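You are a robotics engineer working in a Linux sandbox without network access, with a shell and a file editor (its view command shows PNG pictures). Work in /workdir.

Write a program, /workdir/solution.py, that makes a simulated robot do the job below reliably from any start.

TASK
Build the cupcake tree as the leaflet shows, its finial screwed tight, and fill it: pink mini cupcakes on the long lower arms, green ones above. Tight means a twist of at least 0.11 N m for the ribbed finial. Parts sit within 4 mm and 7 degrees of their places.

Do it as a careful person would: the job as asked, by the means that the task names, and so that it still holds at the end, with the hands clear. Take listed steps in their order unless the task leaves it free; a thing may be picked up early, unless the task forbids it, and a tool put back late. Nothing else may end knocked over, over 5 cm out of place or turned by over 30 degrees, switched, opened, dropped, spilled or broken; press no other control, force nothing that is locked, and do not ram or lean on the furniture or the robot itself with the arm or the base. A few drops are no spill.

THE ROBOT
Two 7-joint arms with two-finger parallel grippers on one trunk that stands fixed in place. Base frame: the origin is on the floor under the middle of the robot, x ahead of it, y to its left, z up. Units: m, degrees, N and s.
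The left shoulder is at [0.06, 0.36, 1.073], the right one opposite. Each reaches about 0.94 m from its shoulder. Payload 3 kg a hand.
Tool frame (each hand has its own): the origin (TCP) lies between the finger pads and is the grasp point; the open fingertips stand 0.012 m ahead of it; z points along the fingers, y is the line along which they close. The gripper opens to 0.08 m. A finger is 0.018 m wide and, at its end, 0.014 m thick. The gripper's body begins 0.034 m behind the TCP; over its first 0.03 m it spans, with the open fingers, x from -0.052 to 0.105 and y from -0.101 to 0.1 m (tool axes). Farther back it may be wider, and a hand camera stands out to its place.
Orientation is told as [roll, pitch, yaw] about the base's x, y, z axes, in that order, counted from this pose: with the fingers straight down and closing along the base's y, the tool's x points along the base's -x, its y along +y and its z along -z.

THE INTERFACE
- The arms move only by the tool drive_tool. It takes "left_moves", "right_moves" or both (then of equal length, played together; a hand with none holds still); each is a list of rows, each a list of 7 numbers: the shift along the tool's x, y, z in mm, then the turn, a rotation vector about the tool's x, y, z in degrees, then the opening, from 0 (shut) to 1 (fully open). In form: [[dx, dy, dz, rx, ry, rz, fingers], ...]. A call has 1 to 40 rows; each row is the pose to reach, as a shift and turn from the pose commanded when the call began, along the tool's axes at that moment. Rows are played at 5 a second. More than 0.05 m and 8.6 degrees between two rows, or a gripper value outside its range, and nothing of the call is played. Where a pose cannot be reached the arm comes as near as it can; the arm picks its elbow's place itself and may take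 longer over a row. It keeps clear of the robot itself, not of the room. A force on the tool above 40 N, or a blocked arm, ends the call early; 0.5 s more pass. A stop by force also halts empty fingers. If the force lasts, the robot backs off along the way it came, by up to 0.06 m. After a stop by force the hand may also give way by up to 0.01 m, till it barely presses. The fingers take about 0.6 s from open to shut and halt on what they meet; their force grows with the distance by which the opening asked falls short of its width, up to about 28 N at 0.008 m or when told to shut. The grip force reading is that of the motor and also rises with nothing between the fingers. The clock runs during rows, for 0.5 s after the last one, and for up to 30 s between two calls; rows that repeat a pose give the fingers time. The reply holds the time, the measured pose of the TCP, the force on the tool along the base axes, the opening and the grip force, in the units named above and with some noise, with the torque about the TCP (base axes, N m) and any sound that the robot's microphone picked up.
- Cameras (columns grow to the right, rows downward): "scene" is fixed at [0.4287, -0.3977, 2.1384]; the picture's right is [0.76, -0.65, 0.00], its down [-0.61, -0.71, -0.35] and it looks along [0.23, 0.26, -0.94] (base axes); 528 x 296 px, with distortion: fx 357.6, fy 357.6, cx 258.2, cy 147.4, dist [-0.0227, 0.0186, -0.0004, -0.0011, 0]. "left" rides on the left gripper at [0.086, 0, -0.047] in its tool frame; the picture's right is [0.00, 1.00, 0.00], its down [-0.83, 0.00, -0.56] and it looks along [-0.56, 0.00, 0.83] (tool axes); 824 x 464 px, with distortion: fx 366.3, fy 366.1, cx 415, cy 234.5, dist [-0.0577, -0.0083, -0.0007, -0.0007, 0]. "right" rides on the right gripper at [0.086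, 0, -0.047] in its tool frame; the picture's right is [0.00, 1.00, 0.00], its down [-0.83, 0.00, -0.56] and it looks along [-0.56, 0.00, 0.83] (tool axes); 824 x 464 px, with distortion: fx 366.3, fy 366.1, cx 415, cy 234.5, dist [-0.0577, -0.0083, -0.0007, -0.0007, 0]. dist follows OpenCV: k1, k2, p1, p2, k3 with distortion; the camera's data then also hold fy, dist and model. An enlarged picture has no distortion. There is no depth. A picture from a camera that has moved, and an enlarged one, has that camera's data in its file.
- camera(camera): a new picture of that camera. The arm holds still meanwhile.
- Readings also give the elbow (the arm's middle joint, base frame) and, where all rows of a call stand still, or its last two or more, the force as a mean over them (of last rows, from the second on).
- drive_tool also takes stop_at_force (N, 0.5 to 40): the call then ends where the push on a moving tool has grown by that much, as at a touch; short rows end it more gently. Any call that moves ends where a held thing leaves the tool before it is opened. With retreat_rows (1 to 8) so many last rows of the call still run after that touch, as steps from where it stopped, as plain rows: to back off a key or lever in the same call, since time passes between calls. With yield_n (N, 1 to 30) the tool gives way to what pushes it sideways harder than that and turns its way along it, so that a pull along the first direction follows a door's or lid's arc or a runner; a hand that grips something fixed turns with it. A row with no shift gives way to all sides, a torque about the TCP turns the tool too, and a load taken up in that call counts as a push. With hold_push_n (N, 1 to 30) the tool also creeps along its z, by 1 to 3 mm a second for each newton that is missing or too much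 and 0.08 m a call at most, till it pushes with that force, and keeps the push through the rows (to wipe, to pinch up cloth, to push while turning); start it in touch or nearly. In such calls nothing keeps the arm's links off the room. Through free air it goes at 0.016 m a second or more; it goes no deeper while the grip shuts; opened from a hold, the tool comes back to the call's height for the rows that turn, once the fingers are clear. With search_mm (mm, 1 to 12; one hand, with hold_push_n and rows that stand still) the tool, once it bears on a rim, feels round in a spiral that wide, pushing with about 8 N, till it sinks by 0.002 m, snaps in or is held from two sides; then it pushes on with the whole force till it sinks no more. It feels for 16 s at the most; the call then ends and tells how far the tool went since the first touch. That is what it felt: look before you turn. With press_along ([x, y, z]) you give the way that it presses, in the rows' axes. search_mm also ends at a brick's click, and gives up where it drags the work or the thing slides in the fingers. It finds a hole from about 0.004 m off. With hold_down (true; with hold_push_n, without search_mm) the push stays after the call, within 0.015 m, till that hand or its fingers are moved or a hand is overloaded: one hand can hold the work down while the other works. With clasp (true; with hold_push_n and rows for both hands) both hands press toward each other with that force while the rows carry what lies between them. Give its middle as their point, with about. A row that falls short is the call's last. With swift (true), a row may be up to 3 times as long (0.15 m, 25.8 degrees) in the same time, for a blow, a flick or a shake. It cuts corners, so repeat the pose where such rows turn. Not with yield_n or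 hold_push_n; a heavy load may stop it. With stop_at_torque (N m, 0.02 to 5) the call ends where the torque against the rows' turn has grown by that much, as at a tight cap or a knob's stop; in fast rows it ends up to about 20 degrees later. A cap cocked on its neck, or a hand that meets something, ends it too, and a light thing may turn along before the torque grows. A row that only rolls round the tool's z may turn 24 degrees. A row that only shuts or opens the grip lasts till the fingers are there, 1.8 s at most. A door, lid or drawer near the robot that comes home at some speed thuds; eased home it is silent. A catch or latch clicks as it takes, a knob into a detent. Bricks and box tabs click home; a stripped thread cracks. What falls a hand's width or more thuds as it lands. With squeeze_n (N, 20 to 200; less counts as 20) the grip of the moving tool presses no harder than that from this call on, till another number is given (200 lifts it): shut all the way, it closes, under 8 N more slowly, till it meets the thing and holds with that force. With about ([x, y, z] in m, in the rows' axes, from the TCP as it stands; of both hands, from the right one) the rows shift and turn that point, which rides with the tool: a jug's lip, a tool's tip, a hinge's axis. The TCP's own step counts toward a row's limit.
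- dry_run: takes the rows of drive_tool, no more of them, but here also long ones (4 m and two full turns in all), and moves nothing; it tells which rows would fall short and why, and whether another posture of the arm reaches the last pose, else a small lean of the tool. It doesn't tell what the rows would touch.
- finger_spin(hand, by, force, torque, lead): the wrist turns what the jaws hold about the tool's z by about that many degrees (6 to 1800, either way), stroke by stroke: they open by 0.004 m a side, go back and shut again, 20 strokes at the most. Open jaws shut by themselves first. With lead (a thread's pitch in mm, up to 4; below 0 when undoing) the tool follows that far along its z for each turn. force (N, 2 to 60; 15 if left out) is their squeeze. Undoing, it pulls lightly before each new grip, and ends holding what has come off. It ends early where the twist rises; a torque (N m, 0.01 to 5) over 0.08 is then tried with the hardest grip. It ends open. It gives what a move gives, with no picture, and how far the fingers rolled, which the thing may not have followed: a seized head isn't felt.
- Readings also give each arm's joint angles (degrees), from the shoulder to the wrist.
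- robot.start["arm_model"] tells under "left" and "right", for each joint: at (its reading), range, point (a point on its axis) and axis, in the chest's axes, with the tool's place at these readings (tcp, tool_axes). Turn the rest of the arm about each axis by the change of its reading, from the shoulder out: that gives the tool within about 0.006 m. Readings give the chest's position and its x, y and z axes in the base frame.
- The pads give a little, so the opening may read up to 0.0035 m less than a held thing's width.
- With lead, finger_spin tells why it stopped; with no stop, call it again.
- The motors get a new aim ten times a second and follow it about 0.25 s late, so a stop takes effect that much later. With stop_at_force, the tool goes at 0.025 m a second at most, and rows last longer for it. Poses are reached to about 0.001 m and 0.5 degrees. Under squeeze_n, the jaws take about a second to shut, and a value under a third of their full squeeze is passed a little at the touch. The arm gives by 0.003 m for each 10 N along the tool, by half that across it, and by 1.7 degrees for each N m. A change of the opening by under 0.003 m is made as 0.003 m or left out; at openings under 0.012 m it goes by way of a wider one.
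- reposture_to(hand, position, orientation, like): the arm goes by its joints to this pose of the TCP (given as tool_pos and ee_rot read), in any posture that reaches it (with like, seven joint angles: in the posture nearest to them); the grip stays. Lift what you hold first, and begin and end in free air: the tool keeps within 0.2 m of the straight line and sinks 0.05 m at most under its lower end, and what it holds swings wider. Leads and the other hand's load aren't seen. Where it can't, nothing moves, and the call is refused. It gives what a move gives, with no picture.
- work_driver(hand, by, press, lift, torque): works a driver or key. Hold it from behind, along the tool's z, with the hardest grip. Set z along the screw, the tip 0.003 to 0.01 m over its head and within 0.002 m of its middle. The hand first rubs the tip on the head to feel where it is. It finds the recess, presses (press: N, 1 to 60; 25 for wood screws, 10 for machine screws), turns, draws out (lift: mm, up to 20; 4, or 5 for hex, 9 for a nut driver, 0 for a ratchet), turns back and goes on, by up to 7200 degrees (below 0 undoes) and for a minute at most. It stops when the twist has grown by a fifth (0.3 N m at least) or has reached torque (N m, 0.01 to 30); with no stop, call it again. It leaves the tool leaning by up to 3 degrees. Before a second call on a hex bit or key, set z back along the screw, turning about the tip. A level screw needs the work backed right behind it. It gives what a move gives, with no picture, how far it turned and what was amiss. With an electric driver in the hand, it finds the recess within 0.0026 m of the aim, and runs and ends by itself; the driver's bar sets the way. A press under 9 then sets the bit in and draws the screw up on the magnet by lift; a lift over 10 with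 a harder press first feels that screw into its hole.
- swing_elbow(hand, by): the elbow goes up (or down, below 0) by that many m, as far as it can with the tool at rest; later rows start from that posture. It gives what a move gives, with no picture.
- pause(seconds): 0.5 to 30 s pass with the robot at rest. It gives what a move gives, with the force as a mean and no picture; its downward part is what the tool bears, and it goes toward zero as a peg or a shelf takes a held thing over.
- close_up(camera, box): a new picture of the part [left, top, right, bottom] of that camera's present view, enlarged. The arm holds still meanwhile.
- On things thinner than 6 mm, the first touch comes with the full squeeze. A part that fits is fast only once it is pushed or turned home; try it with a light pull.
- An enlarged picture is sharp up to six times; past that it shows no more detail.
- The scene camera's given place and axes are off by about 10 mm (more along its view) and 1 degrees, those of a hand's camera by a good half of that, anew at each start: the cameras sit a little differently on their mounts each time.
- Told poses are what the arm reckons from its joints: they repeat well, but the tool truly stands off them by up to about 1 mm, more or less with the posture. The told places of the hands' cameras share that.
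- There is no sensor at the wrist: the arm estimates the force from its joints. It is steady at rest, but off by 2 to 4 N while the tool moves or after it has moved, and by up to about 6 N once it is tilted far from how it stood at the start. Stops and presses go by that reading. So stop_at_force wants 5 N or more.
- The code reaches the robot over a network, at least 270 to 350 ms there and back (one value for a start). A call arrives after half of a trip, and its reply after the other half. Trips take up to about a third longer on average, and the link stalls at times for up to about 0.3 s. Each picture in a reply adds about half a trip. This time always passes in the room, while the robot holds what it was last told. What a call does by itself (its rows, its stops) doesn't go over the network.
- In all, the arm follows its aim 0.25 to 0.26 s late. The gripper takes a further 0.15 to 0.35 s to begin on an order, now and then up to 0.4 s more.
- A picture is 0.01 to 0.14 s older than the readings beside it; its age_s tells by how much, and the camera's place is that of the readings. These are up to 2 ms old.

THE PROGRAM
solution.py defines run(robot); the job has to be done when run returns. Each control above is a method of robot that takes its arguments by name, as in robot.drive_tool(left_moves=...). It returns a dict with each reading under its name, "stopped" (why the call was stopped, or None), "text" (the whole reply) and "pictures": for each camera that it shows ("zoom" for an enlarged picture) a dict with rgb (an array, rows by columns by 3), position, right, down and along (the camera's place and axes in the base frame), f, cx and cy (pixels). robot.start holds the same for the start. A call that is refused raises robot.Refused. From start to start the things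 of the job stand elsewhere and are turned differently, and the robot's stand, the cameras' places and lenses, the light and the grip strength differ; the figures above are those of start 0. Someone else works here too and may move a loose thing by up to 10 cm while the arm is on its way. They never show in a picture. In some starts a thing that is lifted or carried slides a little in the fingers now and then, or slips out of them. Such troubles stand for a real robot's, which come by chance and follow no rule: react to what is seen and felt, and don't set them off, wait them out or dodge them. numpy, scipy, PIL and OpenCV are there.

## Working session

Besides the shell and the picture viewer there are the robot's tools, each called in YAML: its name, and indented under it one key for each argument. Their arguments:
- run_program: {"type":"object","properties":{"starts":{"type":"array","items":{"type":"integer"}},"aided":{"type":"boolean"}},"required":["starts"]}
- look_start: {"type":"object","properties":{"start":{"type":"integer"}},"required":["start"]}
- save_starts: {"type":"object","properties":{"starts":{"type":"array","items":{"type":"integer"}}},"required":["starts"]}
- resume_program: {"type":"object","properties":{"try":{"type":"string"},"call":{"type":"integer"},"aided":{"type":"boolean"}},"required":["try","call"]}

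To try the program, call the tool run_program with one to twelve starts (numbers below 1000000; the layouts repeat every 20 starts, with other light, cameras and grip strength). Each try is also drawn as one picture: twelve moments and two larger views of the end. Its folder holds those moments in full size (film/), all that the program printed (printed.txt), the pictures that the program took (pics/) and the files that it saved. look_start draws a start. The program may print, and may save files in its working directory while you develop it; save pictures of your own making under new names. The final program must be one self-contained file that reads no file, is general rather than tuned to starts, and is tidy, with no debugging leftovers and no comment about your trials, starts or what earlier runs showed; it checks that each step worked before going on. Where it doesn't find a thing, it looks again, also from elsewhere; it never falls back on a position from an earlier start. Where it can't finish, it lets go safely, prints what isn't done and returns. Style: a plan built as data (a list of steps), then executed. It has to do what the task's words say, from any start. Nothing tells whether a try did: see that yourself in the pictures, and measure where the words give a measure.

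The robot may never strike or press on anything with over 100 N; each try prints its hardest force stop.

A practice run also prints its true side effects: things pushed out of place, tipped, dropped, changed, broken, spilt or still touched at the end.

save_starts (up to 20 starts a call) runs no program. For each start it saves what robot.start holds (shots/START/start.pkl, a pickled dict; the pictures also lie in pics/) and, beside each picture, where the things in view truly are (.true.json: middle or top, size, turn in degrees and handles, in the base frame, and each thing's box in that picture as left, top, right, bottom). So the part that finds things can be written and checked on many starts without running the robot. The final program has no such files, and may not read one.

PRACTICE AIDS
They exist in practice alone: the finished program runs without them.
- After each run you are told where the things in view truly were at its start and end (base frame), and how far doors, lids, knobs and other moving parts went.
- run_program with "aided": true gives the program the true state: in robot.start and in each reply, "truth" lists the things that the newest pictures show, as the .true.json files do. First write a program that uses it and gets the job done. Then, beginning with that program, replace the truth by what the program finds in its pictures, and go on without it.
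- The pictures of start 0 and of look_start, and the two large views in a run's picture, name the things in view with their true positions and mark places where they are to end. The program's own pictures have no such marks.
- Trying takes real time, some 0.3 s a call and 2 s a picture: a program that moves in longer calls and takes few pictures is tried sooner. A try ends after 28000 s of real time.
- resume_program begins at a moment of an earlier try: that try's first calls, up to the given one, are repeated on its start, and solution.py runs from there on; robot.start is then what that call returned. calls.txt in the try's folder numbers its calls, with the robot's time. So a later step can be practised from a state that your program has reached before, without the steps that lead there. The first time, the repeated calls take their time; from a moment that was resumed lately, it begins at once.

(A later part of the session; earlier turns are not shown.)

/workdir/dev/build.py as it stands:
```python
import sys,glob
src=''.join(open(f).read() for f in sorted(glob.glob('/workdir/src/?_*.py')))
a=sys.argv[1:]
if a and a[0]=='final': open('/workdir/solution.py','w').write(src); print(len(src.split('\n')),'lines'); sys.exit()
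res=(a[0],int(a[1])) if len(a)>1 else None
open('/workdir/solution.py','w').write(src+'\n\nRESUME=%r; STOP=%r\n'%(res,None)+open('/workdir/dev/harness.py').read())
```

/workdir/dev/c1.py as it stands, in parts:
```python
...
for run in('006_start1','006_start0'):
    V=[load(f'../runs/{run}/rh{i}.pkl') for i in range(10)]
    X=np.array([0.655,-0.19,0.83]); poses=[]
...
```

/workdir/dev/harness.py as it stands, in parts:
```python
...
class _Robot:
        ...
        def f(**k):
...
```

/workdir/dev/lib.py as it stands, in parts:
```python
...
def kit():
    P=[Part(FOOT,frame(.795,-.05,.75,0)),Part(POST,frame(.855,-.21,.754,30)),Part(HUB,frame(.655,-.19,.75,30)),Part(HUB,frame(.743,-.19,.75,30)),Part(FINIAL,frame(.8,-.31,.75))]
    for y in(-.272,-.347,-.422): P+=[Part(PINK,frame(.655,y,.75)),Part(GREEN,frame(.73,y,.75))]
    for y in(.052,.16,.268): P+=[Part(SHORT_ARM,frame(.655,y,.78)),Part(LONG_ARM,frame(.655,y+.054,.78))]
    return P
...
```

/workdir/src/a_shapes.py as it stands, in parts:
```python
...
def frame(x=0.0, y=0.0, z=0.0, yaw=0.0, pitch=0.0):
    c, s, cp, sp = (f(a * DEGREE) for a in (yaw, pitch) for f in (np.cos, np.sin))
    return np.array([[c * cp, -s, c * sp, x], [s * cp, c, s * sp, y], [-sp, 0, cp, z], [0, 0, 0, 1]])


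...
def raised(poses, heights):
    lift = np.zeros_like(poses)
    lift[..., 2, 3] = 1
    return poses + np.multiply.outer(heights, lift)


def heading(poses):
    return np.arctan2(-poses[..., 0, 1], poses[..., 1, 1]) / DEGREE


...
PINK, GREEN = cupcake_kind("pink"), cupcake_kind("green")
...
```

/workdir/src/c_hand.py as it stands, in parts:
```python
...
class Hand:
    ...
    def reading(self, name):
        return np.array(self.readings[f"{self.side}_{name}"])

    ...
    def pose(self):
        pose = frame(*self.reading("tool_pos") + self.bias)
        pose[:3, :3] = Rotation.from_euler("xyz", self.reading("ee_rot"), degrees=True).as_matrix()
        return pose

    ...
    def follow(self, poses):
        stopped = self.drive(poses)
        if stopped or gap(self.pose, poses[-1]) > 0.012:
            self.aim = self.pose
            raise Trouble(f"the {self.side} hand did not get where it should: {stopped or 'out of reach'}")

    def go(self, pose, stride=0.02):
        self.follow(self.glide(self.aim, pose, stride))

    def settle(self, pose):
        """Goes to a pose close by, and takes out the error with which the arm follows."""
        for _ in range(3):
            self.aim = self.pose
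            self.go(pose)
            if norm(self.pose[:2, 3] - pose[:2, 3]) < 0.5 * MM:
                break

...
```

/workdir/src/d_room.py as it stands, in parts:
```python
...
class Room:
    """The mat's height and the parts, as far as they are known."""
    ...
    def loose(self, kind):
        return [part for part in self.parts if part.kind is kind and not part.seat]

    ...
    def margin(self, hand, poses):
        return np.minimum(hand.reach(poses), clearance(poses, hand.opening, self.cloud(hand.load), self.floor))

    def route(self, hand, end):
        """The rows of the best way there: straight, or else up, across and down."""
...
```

```bash
cd /workdir; ls -la --time-style=full-iso runs/015_start1?/log.txt runs/015_start1?/007*.jpg | cut -c30-; for s in 11 13; do echo START $s; grep -E '^==|pick|Setback|truth new' runs/015_start$s/log.txt | cut -c1-150 | head -34; grep survey runs/015_start$s/log.txt | sed -n 2p | cut -c1-700; done
```

```text
4 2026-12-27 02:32:53.857066446 +0000 runs/015_start10/007_long.jpg
9 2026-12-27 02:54:17.371026084 +0000 runs/015_start10/log.txt
6 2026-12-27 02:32:52.334733657 +0000 runs/015_start11/007_long.jpg
7 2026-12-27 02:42:15.883003777 +0000 runs/015_start11/log.txt
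0 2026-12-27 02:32:56.128430901 +0000 runs/015_start12/007_long.jpg
0 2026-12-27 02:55:07.519027635 +0000 runs/015_start12/log.txt
8 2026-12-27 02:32:51.611572170 +0000 runs/015_start13/007_long.jpg
7 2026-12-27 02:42:56.027005018 +0000 runs/015_start13/log.txt
START 11
== foot call 39 t 78
  pick right foot [794.17 -50.05 749.55] yaw 10 lean -8
  #55 truth new: [('cupcake tree foot', [0.753, -0.061, 0.77], -40.0, 0)]
== post call 54 t 115
  pick right post [ 851.42 -209.72  755.03] yaw 61 lean -8
== lower hub call 69 t 143
  pick right hub [ 653.59 -190.02  750.34] yaw 20 lean 0
== long arms call 87 t 174
  pick right long arm [652.95 105.41 781.01] yaw -180 lean 0
== long arms call 102 t 205
  pick left long arm [655.99 322.28 780.19] yaw 180 lean -5
== long arms call 122 t 250
  pick left long arm [654.89 213.49 781.51] yaw -180 lean -5
== upper hub call 140 t 282
  pick right hub [ 740.73 -190.02  751.28] yaw 80 lean 0
== short arms call 159 t 318
  pick left short arm [655.9  267.98 780.1 ] yaw 180 lean 0
== short arms call 177 t 358
  pick right short arm [655.82 158.23 779.74] yaw -179 lean 10
== short arms call 196 t 398
Setback: no hand has room to place a short arm
== short arms call 200 t 406
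Setback: no hand has room to place a short arm
== short arms call 200 t 406
Setback: no hand has room to place a short arm
== short arms call 200 t 406
Setback: no hand has room to place a short arm
== short arms call 200 t 406
Setback: no hand has room to place a short arm
== short arms call 200 t 406
Setback: no hand has room to place a short arm
  survey floor 0.7506 17 [('hub', 654, -190, 750, -90), ('hub', 741, -190, 751, 150), ('pin', 654, -272, 750, -72), ('sho', 656, 268, 780, 0), ('lon', 655, 213, 782, 0), ('sho', 656, 158, 780, 1), ('sho', 656, 51, 780, -1), ('foo', 794, -49, 750, -158), ('pin', 654, -421, 751, -167), ('lon', 656, 322, 780, 0), ('gre', 729, -421, 750, 153), ('gre', 731, -273, 751, 106), ('pin', 655, -349, 750, -1), ('gre', 729, -346, 751, 104), ('lon', 653, 105, 781, 0), ('fin', 798, -309, 751, 6), ('pos', 851, -210, 755, 31)]
START 13
== foot call 39 t 76
  pick right foot [794.65 -50.05 751.32] yaw 10 lean -8
  #54 truth new: [('cupcake tree foot', [0.752, -0.061, 0.77], -40.0, 0)]
== post call 53 t 109
  pick right post [ 854.82 -211.82  754.71] yaw 60 lean -15
== lower hub call 68 t 134
  pick right hub [ 655.02 -191.11  750.78] yaw 20 lean 0
== long arms call 86 t 164
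  pick right long arm [655.3  104.94 780.65] yaw -180 lean 0
== long arms call 103 t 196
  pick left long arm [655.31 321.39 780.6 ] yaw -180 lean -5
== long arms call 124 t 241
  pick left long arm [654.4  213.18 781.62] yaw -180 lean -5
== upper hub call 141 t 271
  pick right hub [ 742.99 -191.4   750.93] yaw 80 lean 0
== short arms call 170 t 321
  pick left short arm [655.56 267.67 780.53] yaw 180 lean 0
== short arms call 188 t 359
  pick right short arm [655.5  159.39 781.21] yaw -180 lean 10
== short arms call 210 t 401
Setback: no hand has room to place a short arm
== short arms call 214 t 408
Setback: no hand has room to place a short arm
== short arms call 214 t 408
Setback: no hand has room to place a short arm
== short arms call 214 t 408
Setback: no hand has room to place a short arm
== short arms call 214 t 408
Setback: no hand has room to place a short arm
== short arms call 214 t 408
Setback: no hand has room to place a short arm
  survey floor 0.7511 17 [('hub', 655, -191, 751, 150), ('hub', 743, -191, 751, 30), ('sho', 656, 268, 781, 0), ('pin', 655, -273, 751, -48), ('sho', 655, 159, 781, 0), ('lon', 654, 213, 782, 0), ('sho', 656, 52, 781, -1), ('foo', 796, -52, 751, 2), ('pin', 655, -424, 750, -16), ('pin', 656, -350, 751, 75), ('lon', 655, 321, 781, 0), ('gre', 730, -424, 750, -46), ('fin', 800, -312, 751, 29), ('gre', 730, -349, 751, 147), ('lon', 655, 105, 781, 0), ('gre', 732, -275, 752, 130), ('pos', 855, -212, 755, -90)]
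```

```bash
cd /workdir; grep -n -B12 -A12 Setback runs/015_start12/log.txt | cut -c1-220; for s in 10 11 12 13; do echo $s; grep -c BAD runs/015_start$s/log.txt; grep -E 'truth new|BAD|left the tool' runs/015_start$s/log.txt | cut -c1-200 | head -12; done
```

```text
163-  #281 feel 8 N False off [ 0.41 -0.23 -0.39] F [-0.4 -0.8 -1.6] J7 56 model 39
164-  holds w 0.0413 f 1.8 J [  9.  45.  40.  78. -31.  67.  54.]
165-  #285 pink cupcake held e0.89 c1.00 moved [ 0.2 -0.4 -1.2 -0.1 -0.  -0. ] err [-0.07  0.89 -0.5 ] yaw -0.2 (true tilt 1) 
166-  #289 feel 6 N False off [0.27 0.07 0.69] F [-1.1 -1.6 -0.7] J7 -58 model -73
167-  #292 pink cupcake e0.76 c1.00 moved [ 0.2 -0.6  0.4 -0.  -0.1  0.5] err [-0.24  0.77 -0.12] yaw 0.2 (true tilt 1) 
168-== pink cupcakes call 291 t 751
169-  #295 long arm e0.89 c1.00 moved [-0.  -0.3 -0.2  0.  -0.   0.2] err [0.05 0.67 1.28] yaw -0.6 (true tilt 1) 
170-  pick right pink cupcake [ 655.21 -348.9   751.42] yaw 6 lean 0
171-  #297 truth new: [('pink mini cupcake', [0.651, -0.293, 0.774], -77.0, 0)]
172-  #297 pink cupcake e0.03 c0.03 moved [  5.  -10.5   0.   -0.   -0.    0. ] err [  0.79 -44.69   1.72] yaw -1.6 (true tilt 0) BAD
173-  #299 pink cupcake e0.08 c0.03 moved [ -0.9 -14.6   0.1  -0.1  -0.    0. ] err [  7.33 -41.54   1.84] yaw -1.6 (true tilt 0) BAD
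174-  #301 pink cupcake e0.05 c0.03 moved [  4.9 -12.9   0.2  -0.1  -0.   -0. ] err [  1.28 -42.37   1.85] yaw -1.6 (true tilt 0) BAD
175:Setback: a pink cupcake is not where it should be
176-  survey floor 0.7507 17 [('pin', 651, -293, 751, -152), ('gre', 729, -423, 750, -14), ('gre', 729, -347, 752, -151), ('gre', 732, -274, 750, 139)]
177-== pink cupcakes call 304 t 776
178-  #308 long arm e0.89 c1.00 moved [-0.1  0.3  0.1  0.   0.  -0. ] err [0.23 0.42 1.37] yaw -0.6 (true tilt 1) 
179-  pick right pink cupcake [ 650.65 -293.3   750.65] yaw 8 lean 0
180-  #310 pink cupcake e0.70 c1.00 moved [-0.4 -0.1  0.7 -0.  -0.4 -2.3] err [ 0.05 -0.23  1.61] yaw 2.2 (true tilt 0) 
181-  #314 feel 8 N False off [-0.21  0.26  1.07] F [-0.6 -0.2  0.4] J7 2 model 1
182-  holds w 0.0413 f 0.9 J [  3.  29.   3. 118.  -2.  34.   2.]
183-  #318 pink cupcake held e0.84 c0.97 moved [-1.2 -0.1 -0.3 -0.1 -3.2 -0. ] err [-0.5  -0.51  0.33] yaw -2.4 (true tilt 2) 
184-  #320 feel 6 N False off [-0.47 -0.15  0.01] F [-0.6 -0.2  1.3] J7 0 model -4
185-  #323 pink cupcake e0.78 c1.00 moved [-0.9 -0.4  0.7 -0.2  0.  -1.5] err [ 0.28 -0.06  0.5 ] yaw 0.9 (true tilt 1) 
186-== green cupcakes call 322 t 809
187-  #325 short arm e0.86 c1.00 moved [-0.  -0.2 -0.3  0.3 -0.1 -1.4] err [-0.2   0.95  0.72] yaw -0.9 (true tilt 1) 
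10
0
  #54 truth new: [('cupcake tree foot', [0.751, -0.051, 0.77], -44.0, 0)]
  #244 drive_tool F [-1.5, 0.2, -0.3] w 0.034 stopped in row 2 (right hand): the held thing left the tool; the commanded pose is now the measured one
  #263 drive_tool F [-0.9, 0.8, 0.5] w 0.0331 stopped in row 2 (right hand): the held thing left the tool; the commanded pose is now the measured one
  #281 drive_tool F [1.3, -0.7, 0.3] w 0.0409 stopped in row 3 (left hand): the held thing left the tool; the commanded pose is now the measured one
  #300 drive_tool F [-1.1, -0.1, 0.3] w 0.04 stopped in row 2 (right hand): the held thing left the tool; the commanded pose is now the measured one
  #319 drive_tool F [-0.5, -0.8, 2.0] w 0.0398 stopped in row 1 (right hand): the held thing left the tool; the commanded pose is now the measured one
  #338 drive_tool F [0.3, -1.5, 1.9] w 0.041 stopped in row 3 (right hand): the held thing left the tool; the commanded pose is now the measured one
  #354 drive_tool F [-0.4, -1.1, 2.2] w 0.0403 stopped in row 3 (right hand): the held thing left the tool; the commanded pose is now the measured one
11
0
  #55 truth new: [('cupcake tree foot', [0.753, -0.061, 0.77], -40.0, 0)]
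12
3
  #54 truth new: [('cupcake tree foot', [0.751, -0.049, 0.77], -44.0, 0)]
  #244 drive_tool F [-1.1, 0.3, 0.9] w 0.0409 stopped in row 3 (right hand): the held thing left the tool; the commanded pose is now the measured one
  #297 truth new: [('pink mini cupcake', [0.651, -0.293, 0.774], -77.0, 0)]
  #297 pink cupcake e0.03 c0.03 moved [  5.  -10.5   0.   -0.   -0.    0. ] err [  0.79 -44.69   1.72] yaw -1.6 (true tilt 0) BAD
  #299 pink cupcake e0.08 c0.03 moved [ -0.9 -14.6   0.1  -0.1  -0.    0. ] err [  7.33 -41.54   1.84] yaw -1.6 (true tilt 0) BAD
  #301 pink cupcake e0.05 c0.03 moved [  4.9 -12.9   0.2  -0.1  -0.   -0. ] err [  1.28 -42.37   1.85] yaw -1.6 (true tilt 0) BAD
  #332 drive_tool F [-0.1, 0.3, 0.0] w 0.0404 stopped in row 3 (right hand): the held thing left the tool; the commanded pose is now the measured one
  #350 drive_tool F [-1.0, 0.3, -0.5] w 0.0408 stopped in row 3 (right hand): the held thing left the tool; the commanded pose is now the measured one
13
0
  #54 truth new: [('cupcake tree foot', [0.752, -0.061, 0.77], -40.0, 0)]
```

```bash
cd /workdir; python3 - <<'E'
from PIL import Image
import glob
fs=sorted(glob.glob('runs/015_start10/film/*.png')); print([(f.split('/')[-1],Image.open(f).size) for f in fs])
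ims=[Image.open(fs[i]) for i in (5,7,8,10)]
w,h=ims[0].size; s=Image.new('RGB',(2*w,2*h))
for i,m in enumerate(ims): s.paste(m,((i%2)*w,(i//2)*h))
s.thumbnail((1500,1100)); s.save('pics/film4.png')
E
grep -A1 -E 'left the tool' runs/015_start10/log.txt | cut -c1-120 | head -8
```

```text
[('00_0s.png', (640, 400)), ('01_30s.png', (640, 400)), ('02_56s.png', (640, 400)), ('03_107s.png', (640, 400)), ('04_138s.png', (640, 400)), ('05_173s.png', (640, 400)), ('06_222s.png', (640, 400)), ('07_280s.png', (640, 400)), ('08_350s.png', (640, 400)), ('09_526s.png', (640, 400)), ('10_731s.png', (640, 400)), ('11_897s.png', (640, 400))]
  #244 drive_tool F [-1.5, 0.2, -0.3] w 0.034 stopped in row 2 (right hand): the held thing left the tool; the commanded
  holds w 0.0410 f 0.4 J [  -6.   30.   15.  118.  -28.   32. -101.]
--
  #263 drive_tool F [-0.9, 0.8, 0.5] w 0.0331 stopped in row 2 (right hand): the held thing left the tool; the commanded
  holds w 0.0412 f 0.2 J [ -3.  29.  -3. 117.   3.  34.  -4.]
--
  #281 drive_tool F [1.3, -0.7, 0.3] w 0.0409 stopped in row 3 (left hand): the held thing left the tool; the commanded 
  holds w 0.0409 f 0.5 J [-105.  -56.  121.   74.   46.   74.   20.]
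```

View /workdir/pics/film4.png

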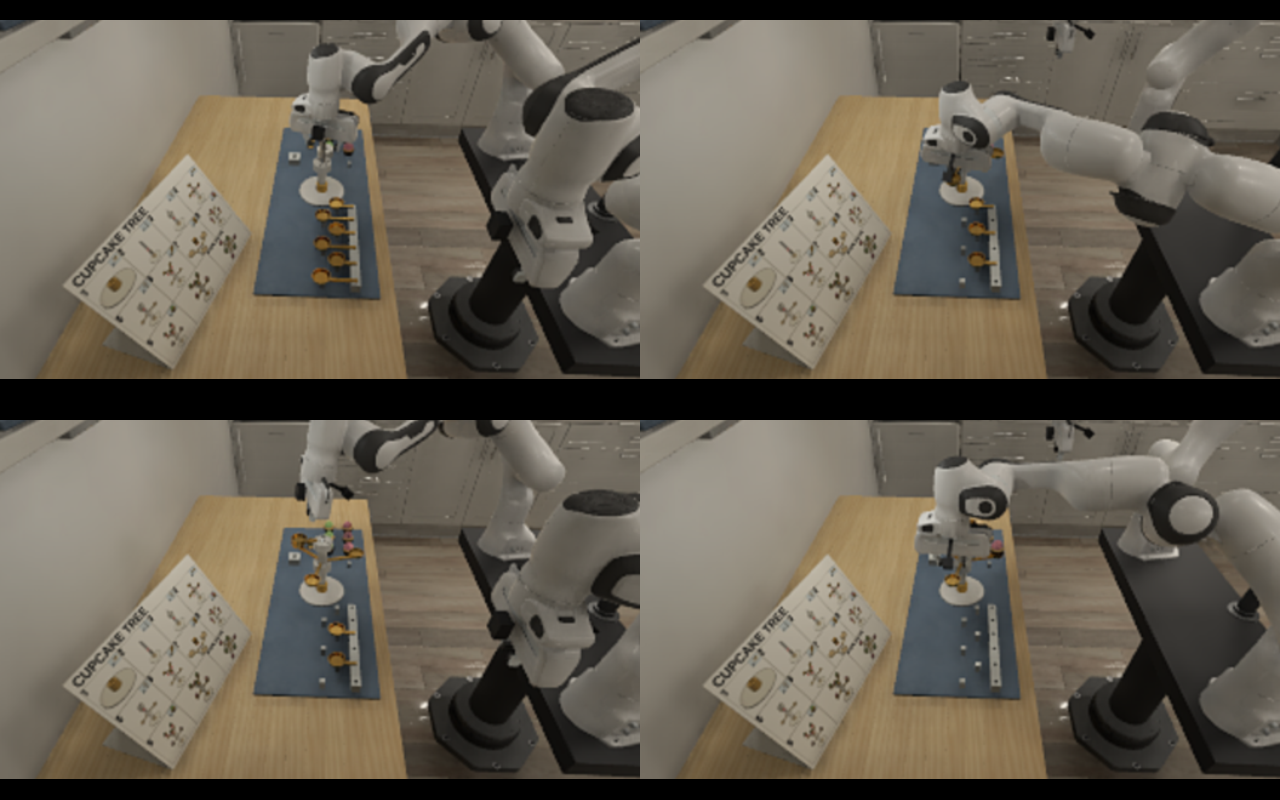

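```bash
cd /workdir; for s in 10 12; do grep -E 'holds w 0.0(39|4)' runs/015_start$s/log.txt | cut -c1-24 | tr '\n' ';'; echo; done; cat src/a_shapes.py src/b_vision.py src/c_hand.py > solution.py; cat >> solution.py <<'E'

def run(robot):
    h=Hand(robot,'right')
    def rows(ws,tag=''):
        t0=h.readings['time_s']
        r=h.readings=robot.drive_tool(right_moves=[[0,0,0,0,0,0,w/80] for w in ws]); h.opening=ws[-1]/1000
        if r['stopped']: h.aim=h.pose
        return '%s->%.1f/%.1fN%s(%.1fs)'%(tag or ws[-1],h.width*1000,h.reading('gripper_force'),'!'+r['stopped'][:18] if r['stopped'] else '',r['time_s']-t0)
    h.opening=0.056; h.go(frame(.655,-.347,.9),0.04)
    print('air',*[rows(w) for w in ([41],[41],[41],[56]*3,[41]*3,[41],[56]*3,[53,50,47,44,41],[41],[56]*3)])
    methods={'A':[[41]*3,[41],[41],[41]],'B':[[53,50,47,44,41],[41],[41],[41]],'C':[[47.4]*2,[44.2]*2,[41]*2,[41],[41]],'D':[[48,48,41,41],[41],[41]],'E':[[46]*2,[41]*2,[41],[41]],'F':[[41],[41],[41],[41]]}
    for (name,m),(x,y) in zip(methods.items(),[(.655,-.272),(.655,-.347),(.655,-.422),(.73,-.422),(.73,-.347),(.73,-.272)]):
        h.opening=0.056; h.go(frame(x,y,.84),0.03); h.settle(frame(x,y,.83)); h.go(frame(x,y,.7745),0.01)
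        for rep in range(2):
            print(name,*[rows(w) for w in m]); rows([56]*3)
        h.go(frame(x,y,.84),0.03)
E
```

```text
  holds w 0.0410 f 0.4 J;  holds w 0.0412 f 0.2 J;  holds w 0.0409 f 0.5 J;  holds w 0.0400 f 1.5 J;  holds w 0.0398 f 2.0 J;  holds w 0.0410 f 1.8 J;  holds w 0.0403 f 1.5 J;
  holds w 0.0409 f 1.3 J;  holds w 0.0413 f 1.4 J;  holds w 0.0413 f 1.8 J;  holds w 0.0413 f 0.9 J;  holds w 0.0404 f 1.7 J;  holds w 0.0408 f 1.6 J;  holds w 0.0413 f 1.5 J;
```

run_program:
  starts: [10,2]
  aided: true

```text
start 10: the program crashed; ended at 22 s after 14 calls; force stops 0; side effects: tree hub is still touched; picture: runs/016_start10/film.png
truly, at the start (base frame, m): cupcake tree foot middle [0.795, -0.05, 0.77], turned -60.0 degrees; six-sided post middle [0.855, -0.21, 0.858], turned -90.0 degrees; arm hub middle [0.655, -0.19, 0.79], turned -90.0 degrees; long cup arm middle [0.71, 0.322, 0.778], turned 0.0 degrees; pink mini cupcake middle [0.655, -0.272, 0.774], turned -90.0 degrees; long cup arm middle [0.71, 0.214, 0.778], turned 0.0 degrees; pink mini cupcake middle [0.655, -0.347, 0.774], turned -90.0 degrees; long cup arm middle [0.71, 0.106, 0.778], turned 0.0 degrees; pink mini cupcake middle [0.655, -0.422, 0.774], turned -90.0 degrees; arm hub middle [0.743, -0.19, 0.79], turned -90.0 degrees; short cup arm middle [0.69, 0.268, 0.778], turned 0.0 degrees; green mini cupcake middle [0.73, -0.272, 0.774], turned -90.0 degrees; short cup arm middle [0.69, 0.16, 0.778], turned 0.0 degrees; green mini cupcake middle [0.73, -0.347, 0.774], turned -90.0 degrees; short cup arm middle [0.69, 0.052, 0.778], turned 0.0 degrees; green mini cupcake middle [0.73, -0.422, 0.774], turned -90.0 degrees
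truly, at the end (base frame, m): cupcake tree foot middle [0.795, -0.05, 0.77], turned -60.0 degrees; six-sided post middle [0.855, -0.21, 0.858], turned -90.0 degrees; arm hub middle [0.656, -0.191, 0.79], turned -89.0 degrees; long cup arm middle [0.71, 0.322, 0.778], turned 0.0 degrees; pink mini cupcake middle [0.655, -0.272, 0.774], turned -90.0 degrees; long cup arm middle [0.71, 0.214, 0.778], turned 0.0 degrees; pink mini cupcake middle [0.655, -0.347, 0.774], turned -90.0 degrees; long cup arm middle [0.71, 0.106, 0.778], turned 0.0 degrees; pink mini cupcake middle [0.655, -0.422, 0.774], turned -90.0 degrees; arm hub middle [0.743, -0.19, 0.79], turned -90.0 degrees; short cup arm middle [0.69, 0.268, 0.778], turned 0.0 degrees; green mini cupcake middle [0.73, -0.272, 0.774], turned -90.0 degrees; short cup arm middle [0.69, 0.16, 0.778], turned 0.0 degrees; green mini cupcake middle [0.73, -0.347, 0.774], turned -90.0 degrees; short cup arm middle [0.69, 0.052, 0.778], turned 0.0 degrees; green mini cupcake middle [0.73, -0.422, 0.774], turned -90.0 degrees
air 41->41.0/0.0N(1.3s) 41->41.0/0.0N(1.0s) 41->41.0/0.0N(1.1s) 56->56.0/0.1N(1.9s) 41->41.0/0.0N(1.7s) 41->41.0/0.1N(1.0s) 56->56.0/0.1N(1.7s) 41->41.0/0.1N(2.0s) 41->41.0/0.1N(1.1s) 56->56.0/0.0N(1.8s)
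Traceback (most recent call last):
  File "solution.py", line 682, in run
    h.opening=0.056; h.go(frame(x,y,.84),0.03); h.settle(frame(x,y,.83)); h.go(frame(x,y,.7745),0.01)
                                                                          ~~~~^^^^^^^^^^^^^^^^^^^^^^^
  File "solution.py", line 627, in go
    self.follow(self.glide(self.aim, pose, stride))
    ~~~~~~~~~~~^^^^^^^^^^^^^^^^^^^^^^^^^^^^^^^^^^^^
  File "solution.py", line 624, in follow
    raise Trouble(f"the {self.side} hand did not get where it should: {stopped or 'out of reach'}")
<run_path>.Trouble: the right hand did not get where it should: out of reach

start 2: the program crashed; ended at 21 s after 14 calls; force stops 0; side effects: tree hub is still touched; picture: runs/016_start2/film.png
truly, at the start (base frame, m): cupcake tree foot middle [0.795, -0.05, 0.77], turned -60.0 degrees; six-sided post middle [0.855, -0.21, 0.858], turned -90.0 degrees; arm hub middle [0.655, -0.19, 0.79], turned -90.0 degrees; long cup arm middle [0.71, 0.322, 0.778], turned 0.0 degrees; pink mini cupcake middle [0.655, -0.272, 0.774], turned -90.0 degrees; long cup arm middle [0.71, 0.214, 0.778], turned 0.0 degrees; pink mini cupcake middle [0.655, -0.347, 0.774], turned -90.0 degrees; long cup arm middle [0.71, 0.106, 0.778], turned 0.0 degrees; pink mini cupcake middle [0.655, -0.422, 0.774], turned -90.0 degrees; arm hub middle [0.743, -0.19, 0.79], turned -90.0 degrees; short cup arm middle [0.69, 0.268, 0.778], turned 0.0 degrees; green mini cupcake middle [0.73, -0.272, 0.774], turned -90.0 degrees; short cup arm middle [0.69, 0.16, 0.778], turned 0.0 degrees; green mini cupcake middle [0.73, -0.347, 0.774], turned -90.0 degrees; short cup arm middle [0.69, 0.052, 0.778], turned 0.0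 degrees; green mini cupcake middle [0.73, -0.422, 0.774], turned -90.0 degrees
truly, at the end (base frame, m): cupcake tree foot middle [0.795, -0.05, 0.77], turned -60.0 degrees; six-sided post middle [0.855, -0.21, 0.858], turned -90.0 degrees; arm hub middle [0.656, -0.192, 0.79], turned -89.0 degrees; long cup arm middle [0.71, 0.322, 0.778], turned 0.0 degrees; pink mini cupcake middle [0.655, -0.272, 0.774], turned -90.0 degrees; long cup arm middle [0.71, 0.214, 0.778], turned 0.0 degrees; pink mini cupcake middle [0.655, -0.347, 0.774], turned -90.0 degrees; long cup arm middle [0.71, 0.106, 0.778], turned 0.0 degrees; pink mini cupcake middle [0.655, -0.422, 0.774], turned -90.0 degrees; arm hub middle [0.743, -0.19, 0.79], turned -90.0 degrees; short cup arm middle [0.69, 0.268, 0.778], turned 0.0 degrees; green mini cupcake middle [0.73, -0.272, 0.774], turned -90.0 degrees; short cup arm middle [0.69, 0.16, 0.778], turned 0.0 degrees; green mini cupcake middle [0.73, -0.347, 0.774], turned -90.0 degrees; short cup arm middle [0.69, 0.052, 0.778], turned 0.0 degrees; green mini cupcake middle [0.73, -0.422, 0.774], turned -90.0 degrees
air 41->41.0/0.1N(1.4s) 41->41.0/0.1N(1.1s) 41->41.0/0.2N(1.0s) 56->56.0/0.1N(1.6s) 41->41.0/0.0N(1.6s) 41->41.0/0.0N(1.0s) 56->56.0/0.1N(1.8s) 41->41.0/0.1N(2.0s) 41->41.0/0.1N(1.0s) 56->56.0/0.1N(1.9s)
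Traceback (most recent call last):
  File "solution.py", line 682, in run
    h.opening=0.056; h.go(frame(x,y,.84),0.03); h.settle(frame(x,y,.83)); h.go(frame(x,y,.7745),0.01)
                                                                          ~~~~^^^^^^^^^^^^^^^^^^^^^^^
  File "solution.py", line 627, in go
    self.follow(self.glide(self.aim, pose, stride))
    ~~~~~~~~~~~^^^^^^^^^^^^^^^^^^^^^^^^^^^^^^^^^^^^
  File "solution.py", line 624, in follow
    raise Trouble(f"the {self.side} hand did not get where it should: {stopped or 'out of reach'}")
<run_path>.Trouble: the right hand did not get where it should: out of reach
```

```bash
cd /workdir; python3 - <<'E'
s=open('solution.py').read()
i=s.index("    print('air'")
s=s[:i]+'''    methods={'A':[[41]*3,[41],[41],[41]],'B':[[53,50,47,44,41],[41],[41]],'C':[[47.4]*2,[44.2]*2,[41]*2,[41],[41]],'F':[[41],[41],[41],[41]]}
    for (name,m),(x,y) in zip(methods.items(),[(.655,-.347),(.655,-.422),(.73,-.422),(.73,-.347)]):
        h.opening=0.056; h.go(frame(x,y,.84),0.03); h.settle(frame(x,y,.83)); h.go(frame(x,y,.7745),0.01)
        for rep in range(4):
            print(name,*[rows(w) for w in m]); rows([56]*3)
        cv2.imwrite(name+'.png',robot.camera(camera='right')['pictures']['right']['rgb'][...,::-1])
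        h.go(frame(x,y,.84),0.03)
'''
s=s.replace("'!'+r['stopped'][:18] if r['stopped']","'!' if r['stopped']").replace("'%s->%.1f/%.1fN%s(%.1fs)'%(tag or ws[-1],","'%.1f/%.1f%s(%.1f)'%(")
open('solution.py','w').write(s)
E
```

```text
(no output)
```

run_program:
  starts: [10]
  aided: true

```text
start 10: the program ran to its end; ended at 146 s after 105 calls; force stops 0; side effects: none; picture: runs/017_start10/film.png
truly, at the start (base frame, m): cupcake tree foot middle [0.795, -0.05, 0.77], turned -60.0 degrees; six-sided post middle [0.855, -0.21, 0.858], turned -90.0 degrees; arm hub middle [0.655, -0.19, 0.79], turned -90.0 degrees; long cup arm middle [0.71, 0.322, 0.778], turned 0.0 degrees; pink mini cupcake middle [0.655, -0.272, 0.774], turned -90.0 degrees; long cup arm middle [0.71, 0.214, 0.778], turned 0.0 degrees; pink mini cupcake middle [0.655, -0.347, 0.774], turned -90.0 degrees; long cup arm middle [0.71, 0.106, 0.778], turned 0.0 degrees; pink mini cupcake middle [0.655, -0.422, 0.774], turned -90.0 degrees; arm hub middle [0.743, -0.19, 0.79], turned -90.0 degrees; short cup arm middle [0.69, 0.268, 0.778], turned 0.0 degrees; green mini cupcake middle [0.73, -0.272, 0.774], turned -90.0 degrees; short cup arm middle [0.69, 0.16, 0.778], turned 0.0 degrees; green mini cupcake middle [0.73, -0.347, 0.774], turned -90.0 degrees; short cup arm middle [0.69, 0.052, 0.778], turned 0.0 degrees; green mini cupcake middle [0.73, -0.422, 0.774], turned -90.0 degrees
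truly, at the end (base frame, m): cupcake tree foot middle [0.795, -0.05, 0.77], turned -60.0 degrees; six-sided post middle [0.855, -0.21, 0.858], turned -90.0 degrees; arm hub middle [0.655, -0.19, 0.79], turned -90.0 degrees; long cup arm middle [0.71, 0.322, 0.778], turned 0.0 degrees; pink mini cupcake middle [0.655, -0.272, 0.774], turned -90.0 degrees; long cup arm middle [0.71, 0.214, 0.778], turned 0.0 degrees; pink mini cupcake middle [0.626, -0.338, 0.774], turned -90.0 degrees; long cup arm middle [0.71, 0.106, 0.778], turned 0.0 degrees; pink mini cupcake middle [0.655, -0.421, 0.774], turned -90.0 degrees; arm hub middle [0.743, -0.19, 0.79], turned -90.0 degrees; short cup arm middle [0.69, 0.268, 0.778], turned 0.0 degrees; green mini cupcake middle [0.73, -0.272, 0.774], turned -90.0 degrees; short cup arm middle [0.69, 0.16, 0.778], turned 0.0 degrees; green mini cupcake middle [0.73, -0.346, 0.774], turned -90.0 degrees; short cup arm middle [0.69, 0.052, 0.778], turned 0.0 degrees; green mini cupcake middle [0.73, -0.421, 0.774], turned -90.0 degrees
A 41.0/0.0(1.8) 41.0/0.0(1.1) 41.0/0.1(1.0) 41.0/0.1(1.1)
A 41.0/0.0(1.7) 41.0/0.1(1.0) 41.0/0.1(1.1) 41.0/0.0(1.0)
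A 41.0/0.0(1.8) 41.0/0.1(1.1) 41.0/0.1(1.1) 41.0/0.1(1.0)
A 41.0/0.0(1.8) 41.0/0.1(1.1) 41.0/0.1(1.0) 41.0/0.1(1.1)
B 39.6/2.5!(2.8) 39.6/2.1(1.1) 39.6/1.2(1.0)
B 40.9/0.5(2.7) 41.0/0.5(1.0) 41.0/0.5(1.2)
B 39.2/1.3(2.0) 42.1/0.1(1.1) 40.7/0.5(1.6)
B 40.9/0.3(2.0) 40.9/0.4(1.1) 40.9/0.6(1.0)
C 47.9/0.1(1.6) 43.9/0.5(1.3) 39.4/2.1(1.4) 39.4/2.6(1.1) 39.4/2.7(1.1)
C 47.5/0.0(1.7) 44.1/0.0(1.7) 40.9/0.9(2.0) 40.9/0.5(1.0) 40.9/0.7(1.1)
C 47.9/0.0(1.5) 43.9/0.1(1.3) 41.2/0.2(1.7) 41.2/0.2(1.1) 41.2/1.1(1.0)
C 47.3/0.0(1.5) 44.3/0.0(1.7) 39.2/0.9(1.3) 39.2/0.8(1.0) 39.2/1.7(1.1)
F 40.5/1.8!(1.6) 40.5/1.6(1.0) 40.5/1.5(1.1) 40.5/1.8(1.0)
F 40.9/1.4!(1.6) 40.9/1.3(1.1) 40.9/1.7(1.0) 40.9/1.3(1.1)
F 40.0/1.7!(1.3) 40.0/1.3(1.1) 40.0/1.5(1.0) 40.0/2.3(1.1)
F 40.5/2.1!(1.6) 40.5/1.7(1.1) 40.5/1.7(1.0) 40.5/2.0(1.0)
```

```bash
cd /workdir; cat src/a_shapes.py src/b_vision.py src/c_hand.py src/d_room.py > solution.py; sed -n '/^def kit/,/return P/p' dev/lib.py >> solution.py; cat >> solution.py <<'E'

def run(robot):
    h=Hand(robot,'right'); room=Room(.75,kit())
    def rows(ws,dz=0,**k):
        t0=h.readings['time_s']
        r=h.readings=robot.drive_tool(right_moves=[[0,0,dz,0,0,0,w/80] for w in ws],**k); h.opening=ws[-1]/1000
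        if r['stopped'] or dz: h.aim=h.pose
        return '%.1f/%.1f%s(%.1f)'%(h.width*1000,h.reading('gripper_force'),'!' if r['stopped'] else '',r['time_s']-t0)
    V=[('43',56,[43],0,{}),('42.2',56,[42.2],0,{}),('41',56,[41],0,{}),('41 moving',56,[41],1,{}),('42 from 48',48,[42],0,{}),('41 squeeze_n',56,[41],0,dict(squeeze_n=20))]
    out=open('log.txt','w')
    for (name,o,m,dz,k),p in zip(V,room.loose(PINK)[::-1]+room.loose(GREEN)[::-1]):
        h.opening=0.056
        for _ in range(2):
            P=p.pose@PINK.grips; g=P[np.argmax(np.minimum(room.margin(h,P),.01)-1e-5*abs(heading(P))-1e-3*abs(P[:,2,0]))]
            h.follow(room.route(h,raised(g,.055)))
            T=[t for t in robot.camera(camera='right')['truth'] if p.kind.name.split()[0] in t['name']]
            t=min(T,key=lambda t:norm(p.mark-t['centre']))
            if norm(p.mark-t['centre'])<.004: break
            p.pose=frame(*t['centre'][:2],.75); print('moved',t['centre'],file=out)
        h.settle(raised(g,.04)); h.go(g,0.01); res=[]
        for rep in range(9):
            rows([o]*2,-dz if rep else 0); a=rows(m,dz,**k); res.append(a+'>'+rows(m[-1:]).split('(')[0])
        print(name,*res,file=out,flush=True); rows([56]*2)
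        h.go(raised(g,.055),0.03)
E
```

```text
(no output)
```

run_program:
  starts: [10,14]
  aided: true

```text
start 10: the program ran to its end; ended at 289 s after 205 calls; force stops 0; side effects: none; picture: runs/018_start10/film.png
truly, at the start (base frame, m): cupcake tree foot middle [0.795, -0.05, 0.77], turned -60.0 degrees; six-sided post middle [0.855, -0.21, 0.858], turned -90.0 degrees; arm hub middle [0.655, -0.19, 0.79], turned -90.0 degrees; long cup arm middle [0.71, 0.322, 0.778], turned 0.0 degrees; pink mini cupcake middle [0.655, -0.272, 0.774], turned -90.0 degrees; long cup arm middle [0.71, 0.214, 0.778], turned 0.0 degrees; pink mini cupcake middle [0.655, -0.347, 0.774], turned -90.0 degrees; long cup arm middle [0.71, 0.106, 0.778], turned 0.0 degrees; pink mini cupcake middle [0.655, -0.422, 0.774], turned -90.0 degrees; arm hub middle [0.743, -0.19, 0.79], turned -90.0 degrees; short cup arm middle [0.69, 0.268, 0.778], turned 0.0 degrees; green mini cupcake middle [0.73, -0.272, 0.774], turned -90.0 degrees; short cup arm middle [0.69, 0.16, 0.778], turned 0.0 degrees; green mini cupcake middle [0.73, -0.347, 0.774], turned -90.0 degrees; short cup arm middle [0.69, 0.052, 0.778], turned 0.0 degrees; green mini cupcake middle [0.73, -0.422, 0.774], turned -90.0 degrees
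truly, at the end (base frame, m): cupcake tree foot middle [0.795, -0.05, 0.77], turned -60.0 degrees; six-sided post middle [0.855, -0.21, 0.858], turned -90.0 degrees; arm hub middle [0.655, -0.19, 0.79], turned -90.0 degrees; long cup arm middle [0.71, 0.322, 0.778], turned 0.0 degrees; pink mini cupcake middle [0.655, -0.272, 0.774], turned -90.0 degrees; long cup arm middle [0.71, 0.214, 0.778], turned 0.0 degrees; pink mini cupcake middle [0.655, -0.346, 0.774], turned -90.0 degrees; long cup arm middle [0.71, 0.106, 0.778], turned 0.0 degrees; pink mini cupcake middle [0.655, -0.421, 0.774], turned -90.0 degrees; arm hub middle [0.743, -0.19, 0.79], turned -90.0 degrees; short cup arm middle [0.69, 0.268, 0.778], turned 0.0 degrees; green mini cupcake middle [0.73, -0.272, 0.774], turned -90.0 degrees; short cup arm middle [0.69, 0.16, 0.778], turned 0.0 degrees; green mini cupcake middle [0.73, -0.346, 0.774], turned -90.0 degrees; short cup arm middle [0.69, 0.052, 0.778], turned 0.0 degrees; green mini cupcake middle [0.73, -0.422, 0.774], turned -90.0 degrees

start 14: the program ran to its end; ended at 292 s after 205 calls; force stops 0; side effects: none; picture: runs/018_start14/film.png
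truly, at the start (base frame, m): cupcake tree foot middle [0.795, -0.05, 0.77], turned -60.0 degrees; six-sided post middle [0.855, -0.21, 0.858], turned -90.0 degrees; arm hub middle [0.655, -0.19, 0.79], turned -90.0 degrees; long cup arm middle [0.71, 0.322, 0.778], turned 0.0 degrees; pink mini cupcake middle [0.655, -0.272, 0.774], turned -90.0 degrees; long cup arm middle [0.71, 0.214, 0.778], turned 0.0 degrees; pink mini cupcake middle [0.655, -0.347, 0.774], turned -90.0 degrees; long cup arm middle [0.71, 0.106, 0.778], turned 0.0 degrees; pink mini cupcake middle [0.655, -0.422, 0.774], turned -90.0 degrees; arm hub middle [0.743, -0.19, 0.79], turned -90.0 degrees; short cup arm middle [0.69, 0.268, 0.778], turned 0.0 degrees; green mini cupcake middle [0.73, -0.272, 0.774], turned -90.0 degrees; short cup arm middle [0.69, 0.16, 0.778], turned 0.0 degrees; green mini cupcake middle [0.73, -0.347, 0.774], turned -90.0 degrees; short cup arm middle [0.69, 0.052, 0.778], turned 0.0 degrees; green mini cupcake middle [0.73, -0.422, 0.774], turned -90.0 degrees
truly, at the end (base frame, m): cupcake tree foot middle [0.795, -0.05, 0.77], turned -60.0 degrees; six-sided post middle [0.855, -0.21, 0.858], turned -90.0 degrees; arm hub middle [0.655, -0.19, 0.79], turned -90.0 degrees; long cup arm middle [0.71, 0.322, 0.778], turned 0.0 degrees; pink mini cupcake middle [0.655, -0.273, 0.774], turned -90.0 degrees; long cup arm middle [0.71, 0.214, 0.778], turned 0.0 degrees; pink mini cupcake middle [0.655, -0.347, 0.774], turned -90.0 degrees; long cup arm middle [0.71, 0.106, 0.778], turned 0.0 degrees; pink mini cupcake middle [0.655, -0.422, 0.774], turned -90.0 degrees; arm hub middle [0.743, -0.19, 0.79], turned -90.0 degrees; short cup arm middle [0.69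, 0.268, 0.778], turned 0.0 degrees; green mini cupcake middle [0.73, -0.272, 0.774], turned -90.0 degrees; short cup arm middle [0.69, 0.16, 0.778], turned 0.0 degrees; green mini cupcake middle [0.73, -0.347, 0.774], turned -90.0 degrees; short cup arm middle [0.69, 0.052, 0.778], turned 0.0 degrees; green mini cupcake middle [0.73, -0.422, 0.774], turned -90.0 degrees
```

```bash
cd /workdir; cat runs/018_start1?/log.txt
```

```text
43 41.2/1.7(1.2)>44.3/0.2 41.6/1.2!(1.4)>41.6/0.8 42.8/0.8(1.4)>42.8/0.5 43.0/0.4(1.4)>43.0/1.1 41.2/1.1(1.5)>41.2/1.4 41.4/1.5(1.7)>41.6/1.5 42.7/0.5!(1.4)>42.7/0.6 42.8/0.9!(1.4)>42.8/1.2 43.0/0.4!(1.7)>43.0/0.7
42.2 42.1/0.1!(1.7)>42.1/0.7 41.2/1.1!(1.5)>41.2/1.3 41.0/1.2!(1.5)>41.0/1.6 42.1/0.6!(1.6)>42.1/1.0 40.9/1.5!(1.5)>41.0/1.6 42.1/1.0!(1.6)>42.1/0.8 40.7/1.7!(1.4)>40.7/1.6 41.4/1.2!(1.6)>41.6/0.7 41.0/1.2!(1.5)>41.2/1.1
41 34.0/12.4!(1.7)>41.0/0.2 40.9/0.0(2.3)>41.0/0.2 39.2/1.1(1.4)>42.1/0.1 41.0/0.4(2.0)>41.0/0.3 40.9/0.0(2.2)>41.0/0.6 40.9/0.1(2.1)>41.0/0.6 42.1/0.1(2.4)>40.3/0.6 39.2/1.6(1.3)>42.1/0.5 40.9/1.2(1.5)>40.9/0.5
41 moving 40.1/1.5!(1.5)>40.3/1.8 39.8/1.5!(1.4)>39.8/1.6 39.4/1.7!(1.5)>39.4/2.6 40.9/1.1!(1.6)>40.9/2.0 39.2/2.6!(1.4)>39.2/2.5 40.0/2.4!(1.5)>40.0/2.4 40.3/1.9!(1.6)>40.3/1.3 39.4/1.7!(1.4)>39.4/2.3 40.9/1.8!(1.5)>40.9/1.9
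42 from 48 42.1/1.2!(1.7)>42.1/0.8 40.7/1.3!(1.5)>40.9/1.7 41.9/1.2!(1.8)>41.9/1.3 41.2/0.6!(1.4)>41.2/1.5 40.7/1.5!(1.4)>40.9/0.9 41.9/0.5!(1.5)>41.9/1.4 40.5/1.5!(1.4)>40.7/1.7 41.8/0.7!(1.9)>41.8/0.8 42.1/0.9!(1.7)>42.1/1.4
41 squeeze_n 40.9/1.9!(2.1)>40.9/1.4 40.3/2.0!(2.7)>40.3/2.1 41.0/1.5(1.8)>41.0/1.6! 33.8/10.8!(2.0)>41.0/0.6 39.8/1.5!(1.9)>39.6/1.6 40.9/0.4!(2.3)>40.7/1.1 41.0/1.6(1.8)>40.9/0.7 39.4/2.6(1.9)>42.1/0.3 41.2/1.6(1.6)>40.9/0.5
43 43.4/0.6(1.4)>43.3/0.3 43.4/0.1(2.3)>43.2/0.1 42.0/1.5!(1.7)>42.0/1.4 43.3/0.8(1.5)>43.2/0.3 36.5/6.4!(1.6)>41.1/1.8 42.3/1.7(1.3)>42.0/0.6 43.3/0.3(1.5)>43.3/0.2 43.4/0.8(2.2)>42.5/0.0 43.3/1.0(1.4)>43.2/0.8
42.2 42.6/1.2(1.5)>42.5/0.8 41.9/1.3!(1.7)>41.9/1.3 42.3/0.8(1.4)>42.3/1.6! 42.6/1.3(1.5)>42.6/1.4 41.9/1.4!(1.7)>41.9/1.2 42.4/1.3(1.4)>42.3/1.3! 42.6/0.7(1.5)>42.6/0.4 41.7/1.1!(1.9)>41.7/0.4 42.3/1.0(1.3)>41.9/1.5!
41 42.0/1.7(1.4)>41.5/1.3 41.0/1.9(1.7)>40.7/1.8! 41.5/2.2(1.5)>41.3/1.6 40.8/6.6(1.4)>41.0/0.1! 41.3/2.1(1.7)>41.1/1.3! 41.1/2.0(1.6)>40.7/1.5! 41.6/1.3(1.5)>41.3/1.0 41.3/2.6(1.4)>41.0/0.0! 41.2/6.5(1.5)>41.0/0.0!
41 moving 40.6/1.9!(1.7)>40.4/2.0 41.0/1.7(1.6)>40.8/1.6! 41.3/0.8(1.7)>41.3/0.9 39.5/16.6(1.6)>41.0/0.0! 35.2/8.2!(1.6)>41.3/1.8 40.6/1.6!(1.7)>40.6/1.6 40.4/2.1!(1.8)>40.4/1.5 40.8/1.6!(1.8)>40.8/1.5 41.3/1.4(1.6)>41.3/1.5
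42 from 48 41.6/1.1!(1.8)>41.6/1.0 42.3/1.6(1.5)>42.1/1.0! 41.5/5.8(1.4)>43.2/2.8! 41.3/1.4!(1.7)>41.3/1.2 41.9/0.7(1.5)>41.7/1.3! 42.3/0.8(1.5)>42.3/0.9 36.0/7.7!(1.7)>42.1/1.0 40.6/16.1(1.2)>42.5/0.1 42.3/0.9(1.4)>42.1/0.5!
41 squeeze_n 41.3/1.1!(2.4)>41.3/1.3 35.7/8.7!(1.9)>41.5/1.0 41.3/1.9(1.5)>41.2/1.2 41.2/2.8(1.5)>40.7/1.6! 41.6/1.7(1.5)>41.2/1.6 41.6/2.4(1.3)>41.0/1.2! 42.0/2.1(1.2)>41.6/1.7 41.5/1.8(1.5)>41.2/1.1 41.3/2.4(1.5)>40.8/1.9!
```

```bash
cd /workdir; python3 - <<'E'
s=open('solution.py').read()
a=s.index("    V=[('43'"); b=s.index("    out=open")
s=s[:a]+'''    W=lambda:h.width*1000
    def pre(w): return rows([w]).split('/')[0]+':'
    V=[('45.3 -1.8',lambda:pre(45.3)+rows([W()-1.8])),('45.3 -2.4',lambda:pre(45.3)+rows([W()-2.4])),('41,42.4',lambda:rows([41,42.4])),
       ('47.6 -1.8 -1.8',lambda:pre(47.6)+pre(W()-1.8)+rows([W()-1.8])),('45.3 -1.3',lambda:pre(45.3)+rows([W()-1.3])),('45.3 -3,+1.2',lambda:pre(45.3)+rows([W()-3,W()-1.8]))]
'''+s[b:]
s=s.replace("for (name,o,m,dz,k),p in","for (name,f),p in").replace("range(9)","range(10)")
s=s.replace("rows([o]*2,-dz if rep else 0); a=rows(m,dz,**k); res.append(a+'>'+rows(m[-1:]).split('(')[0])","rows([56]*2); a=f(); res.append(a+'>'+rows([W()+.5]).split('(')[0])")
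open('solution.py','w').write(s)
E
```

```text
(no output)
```

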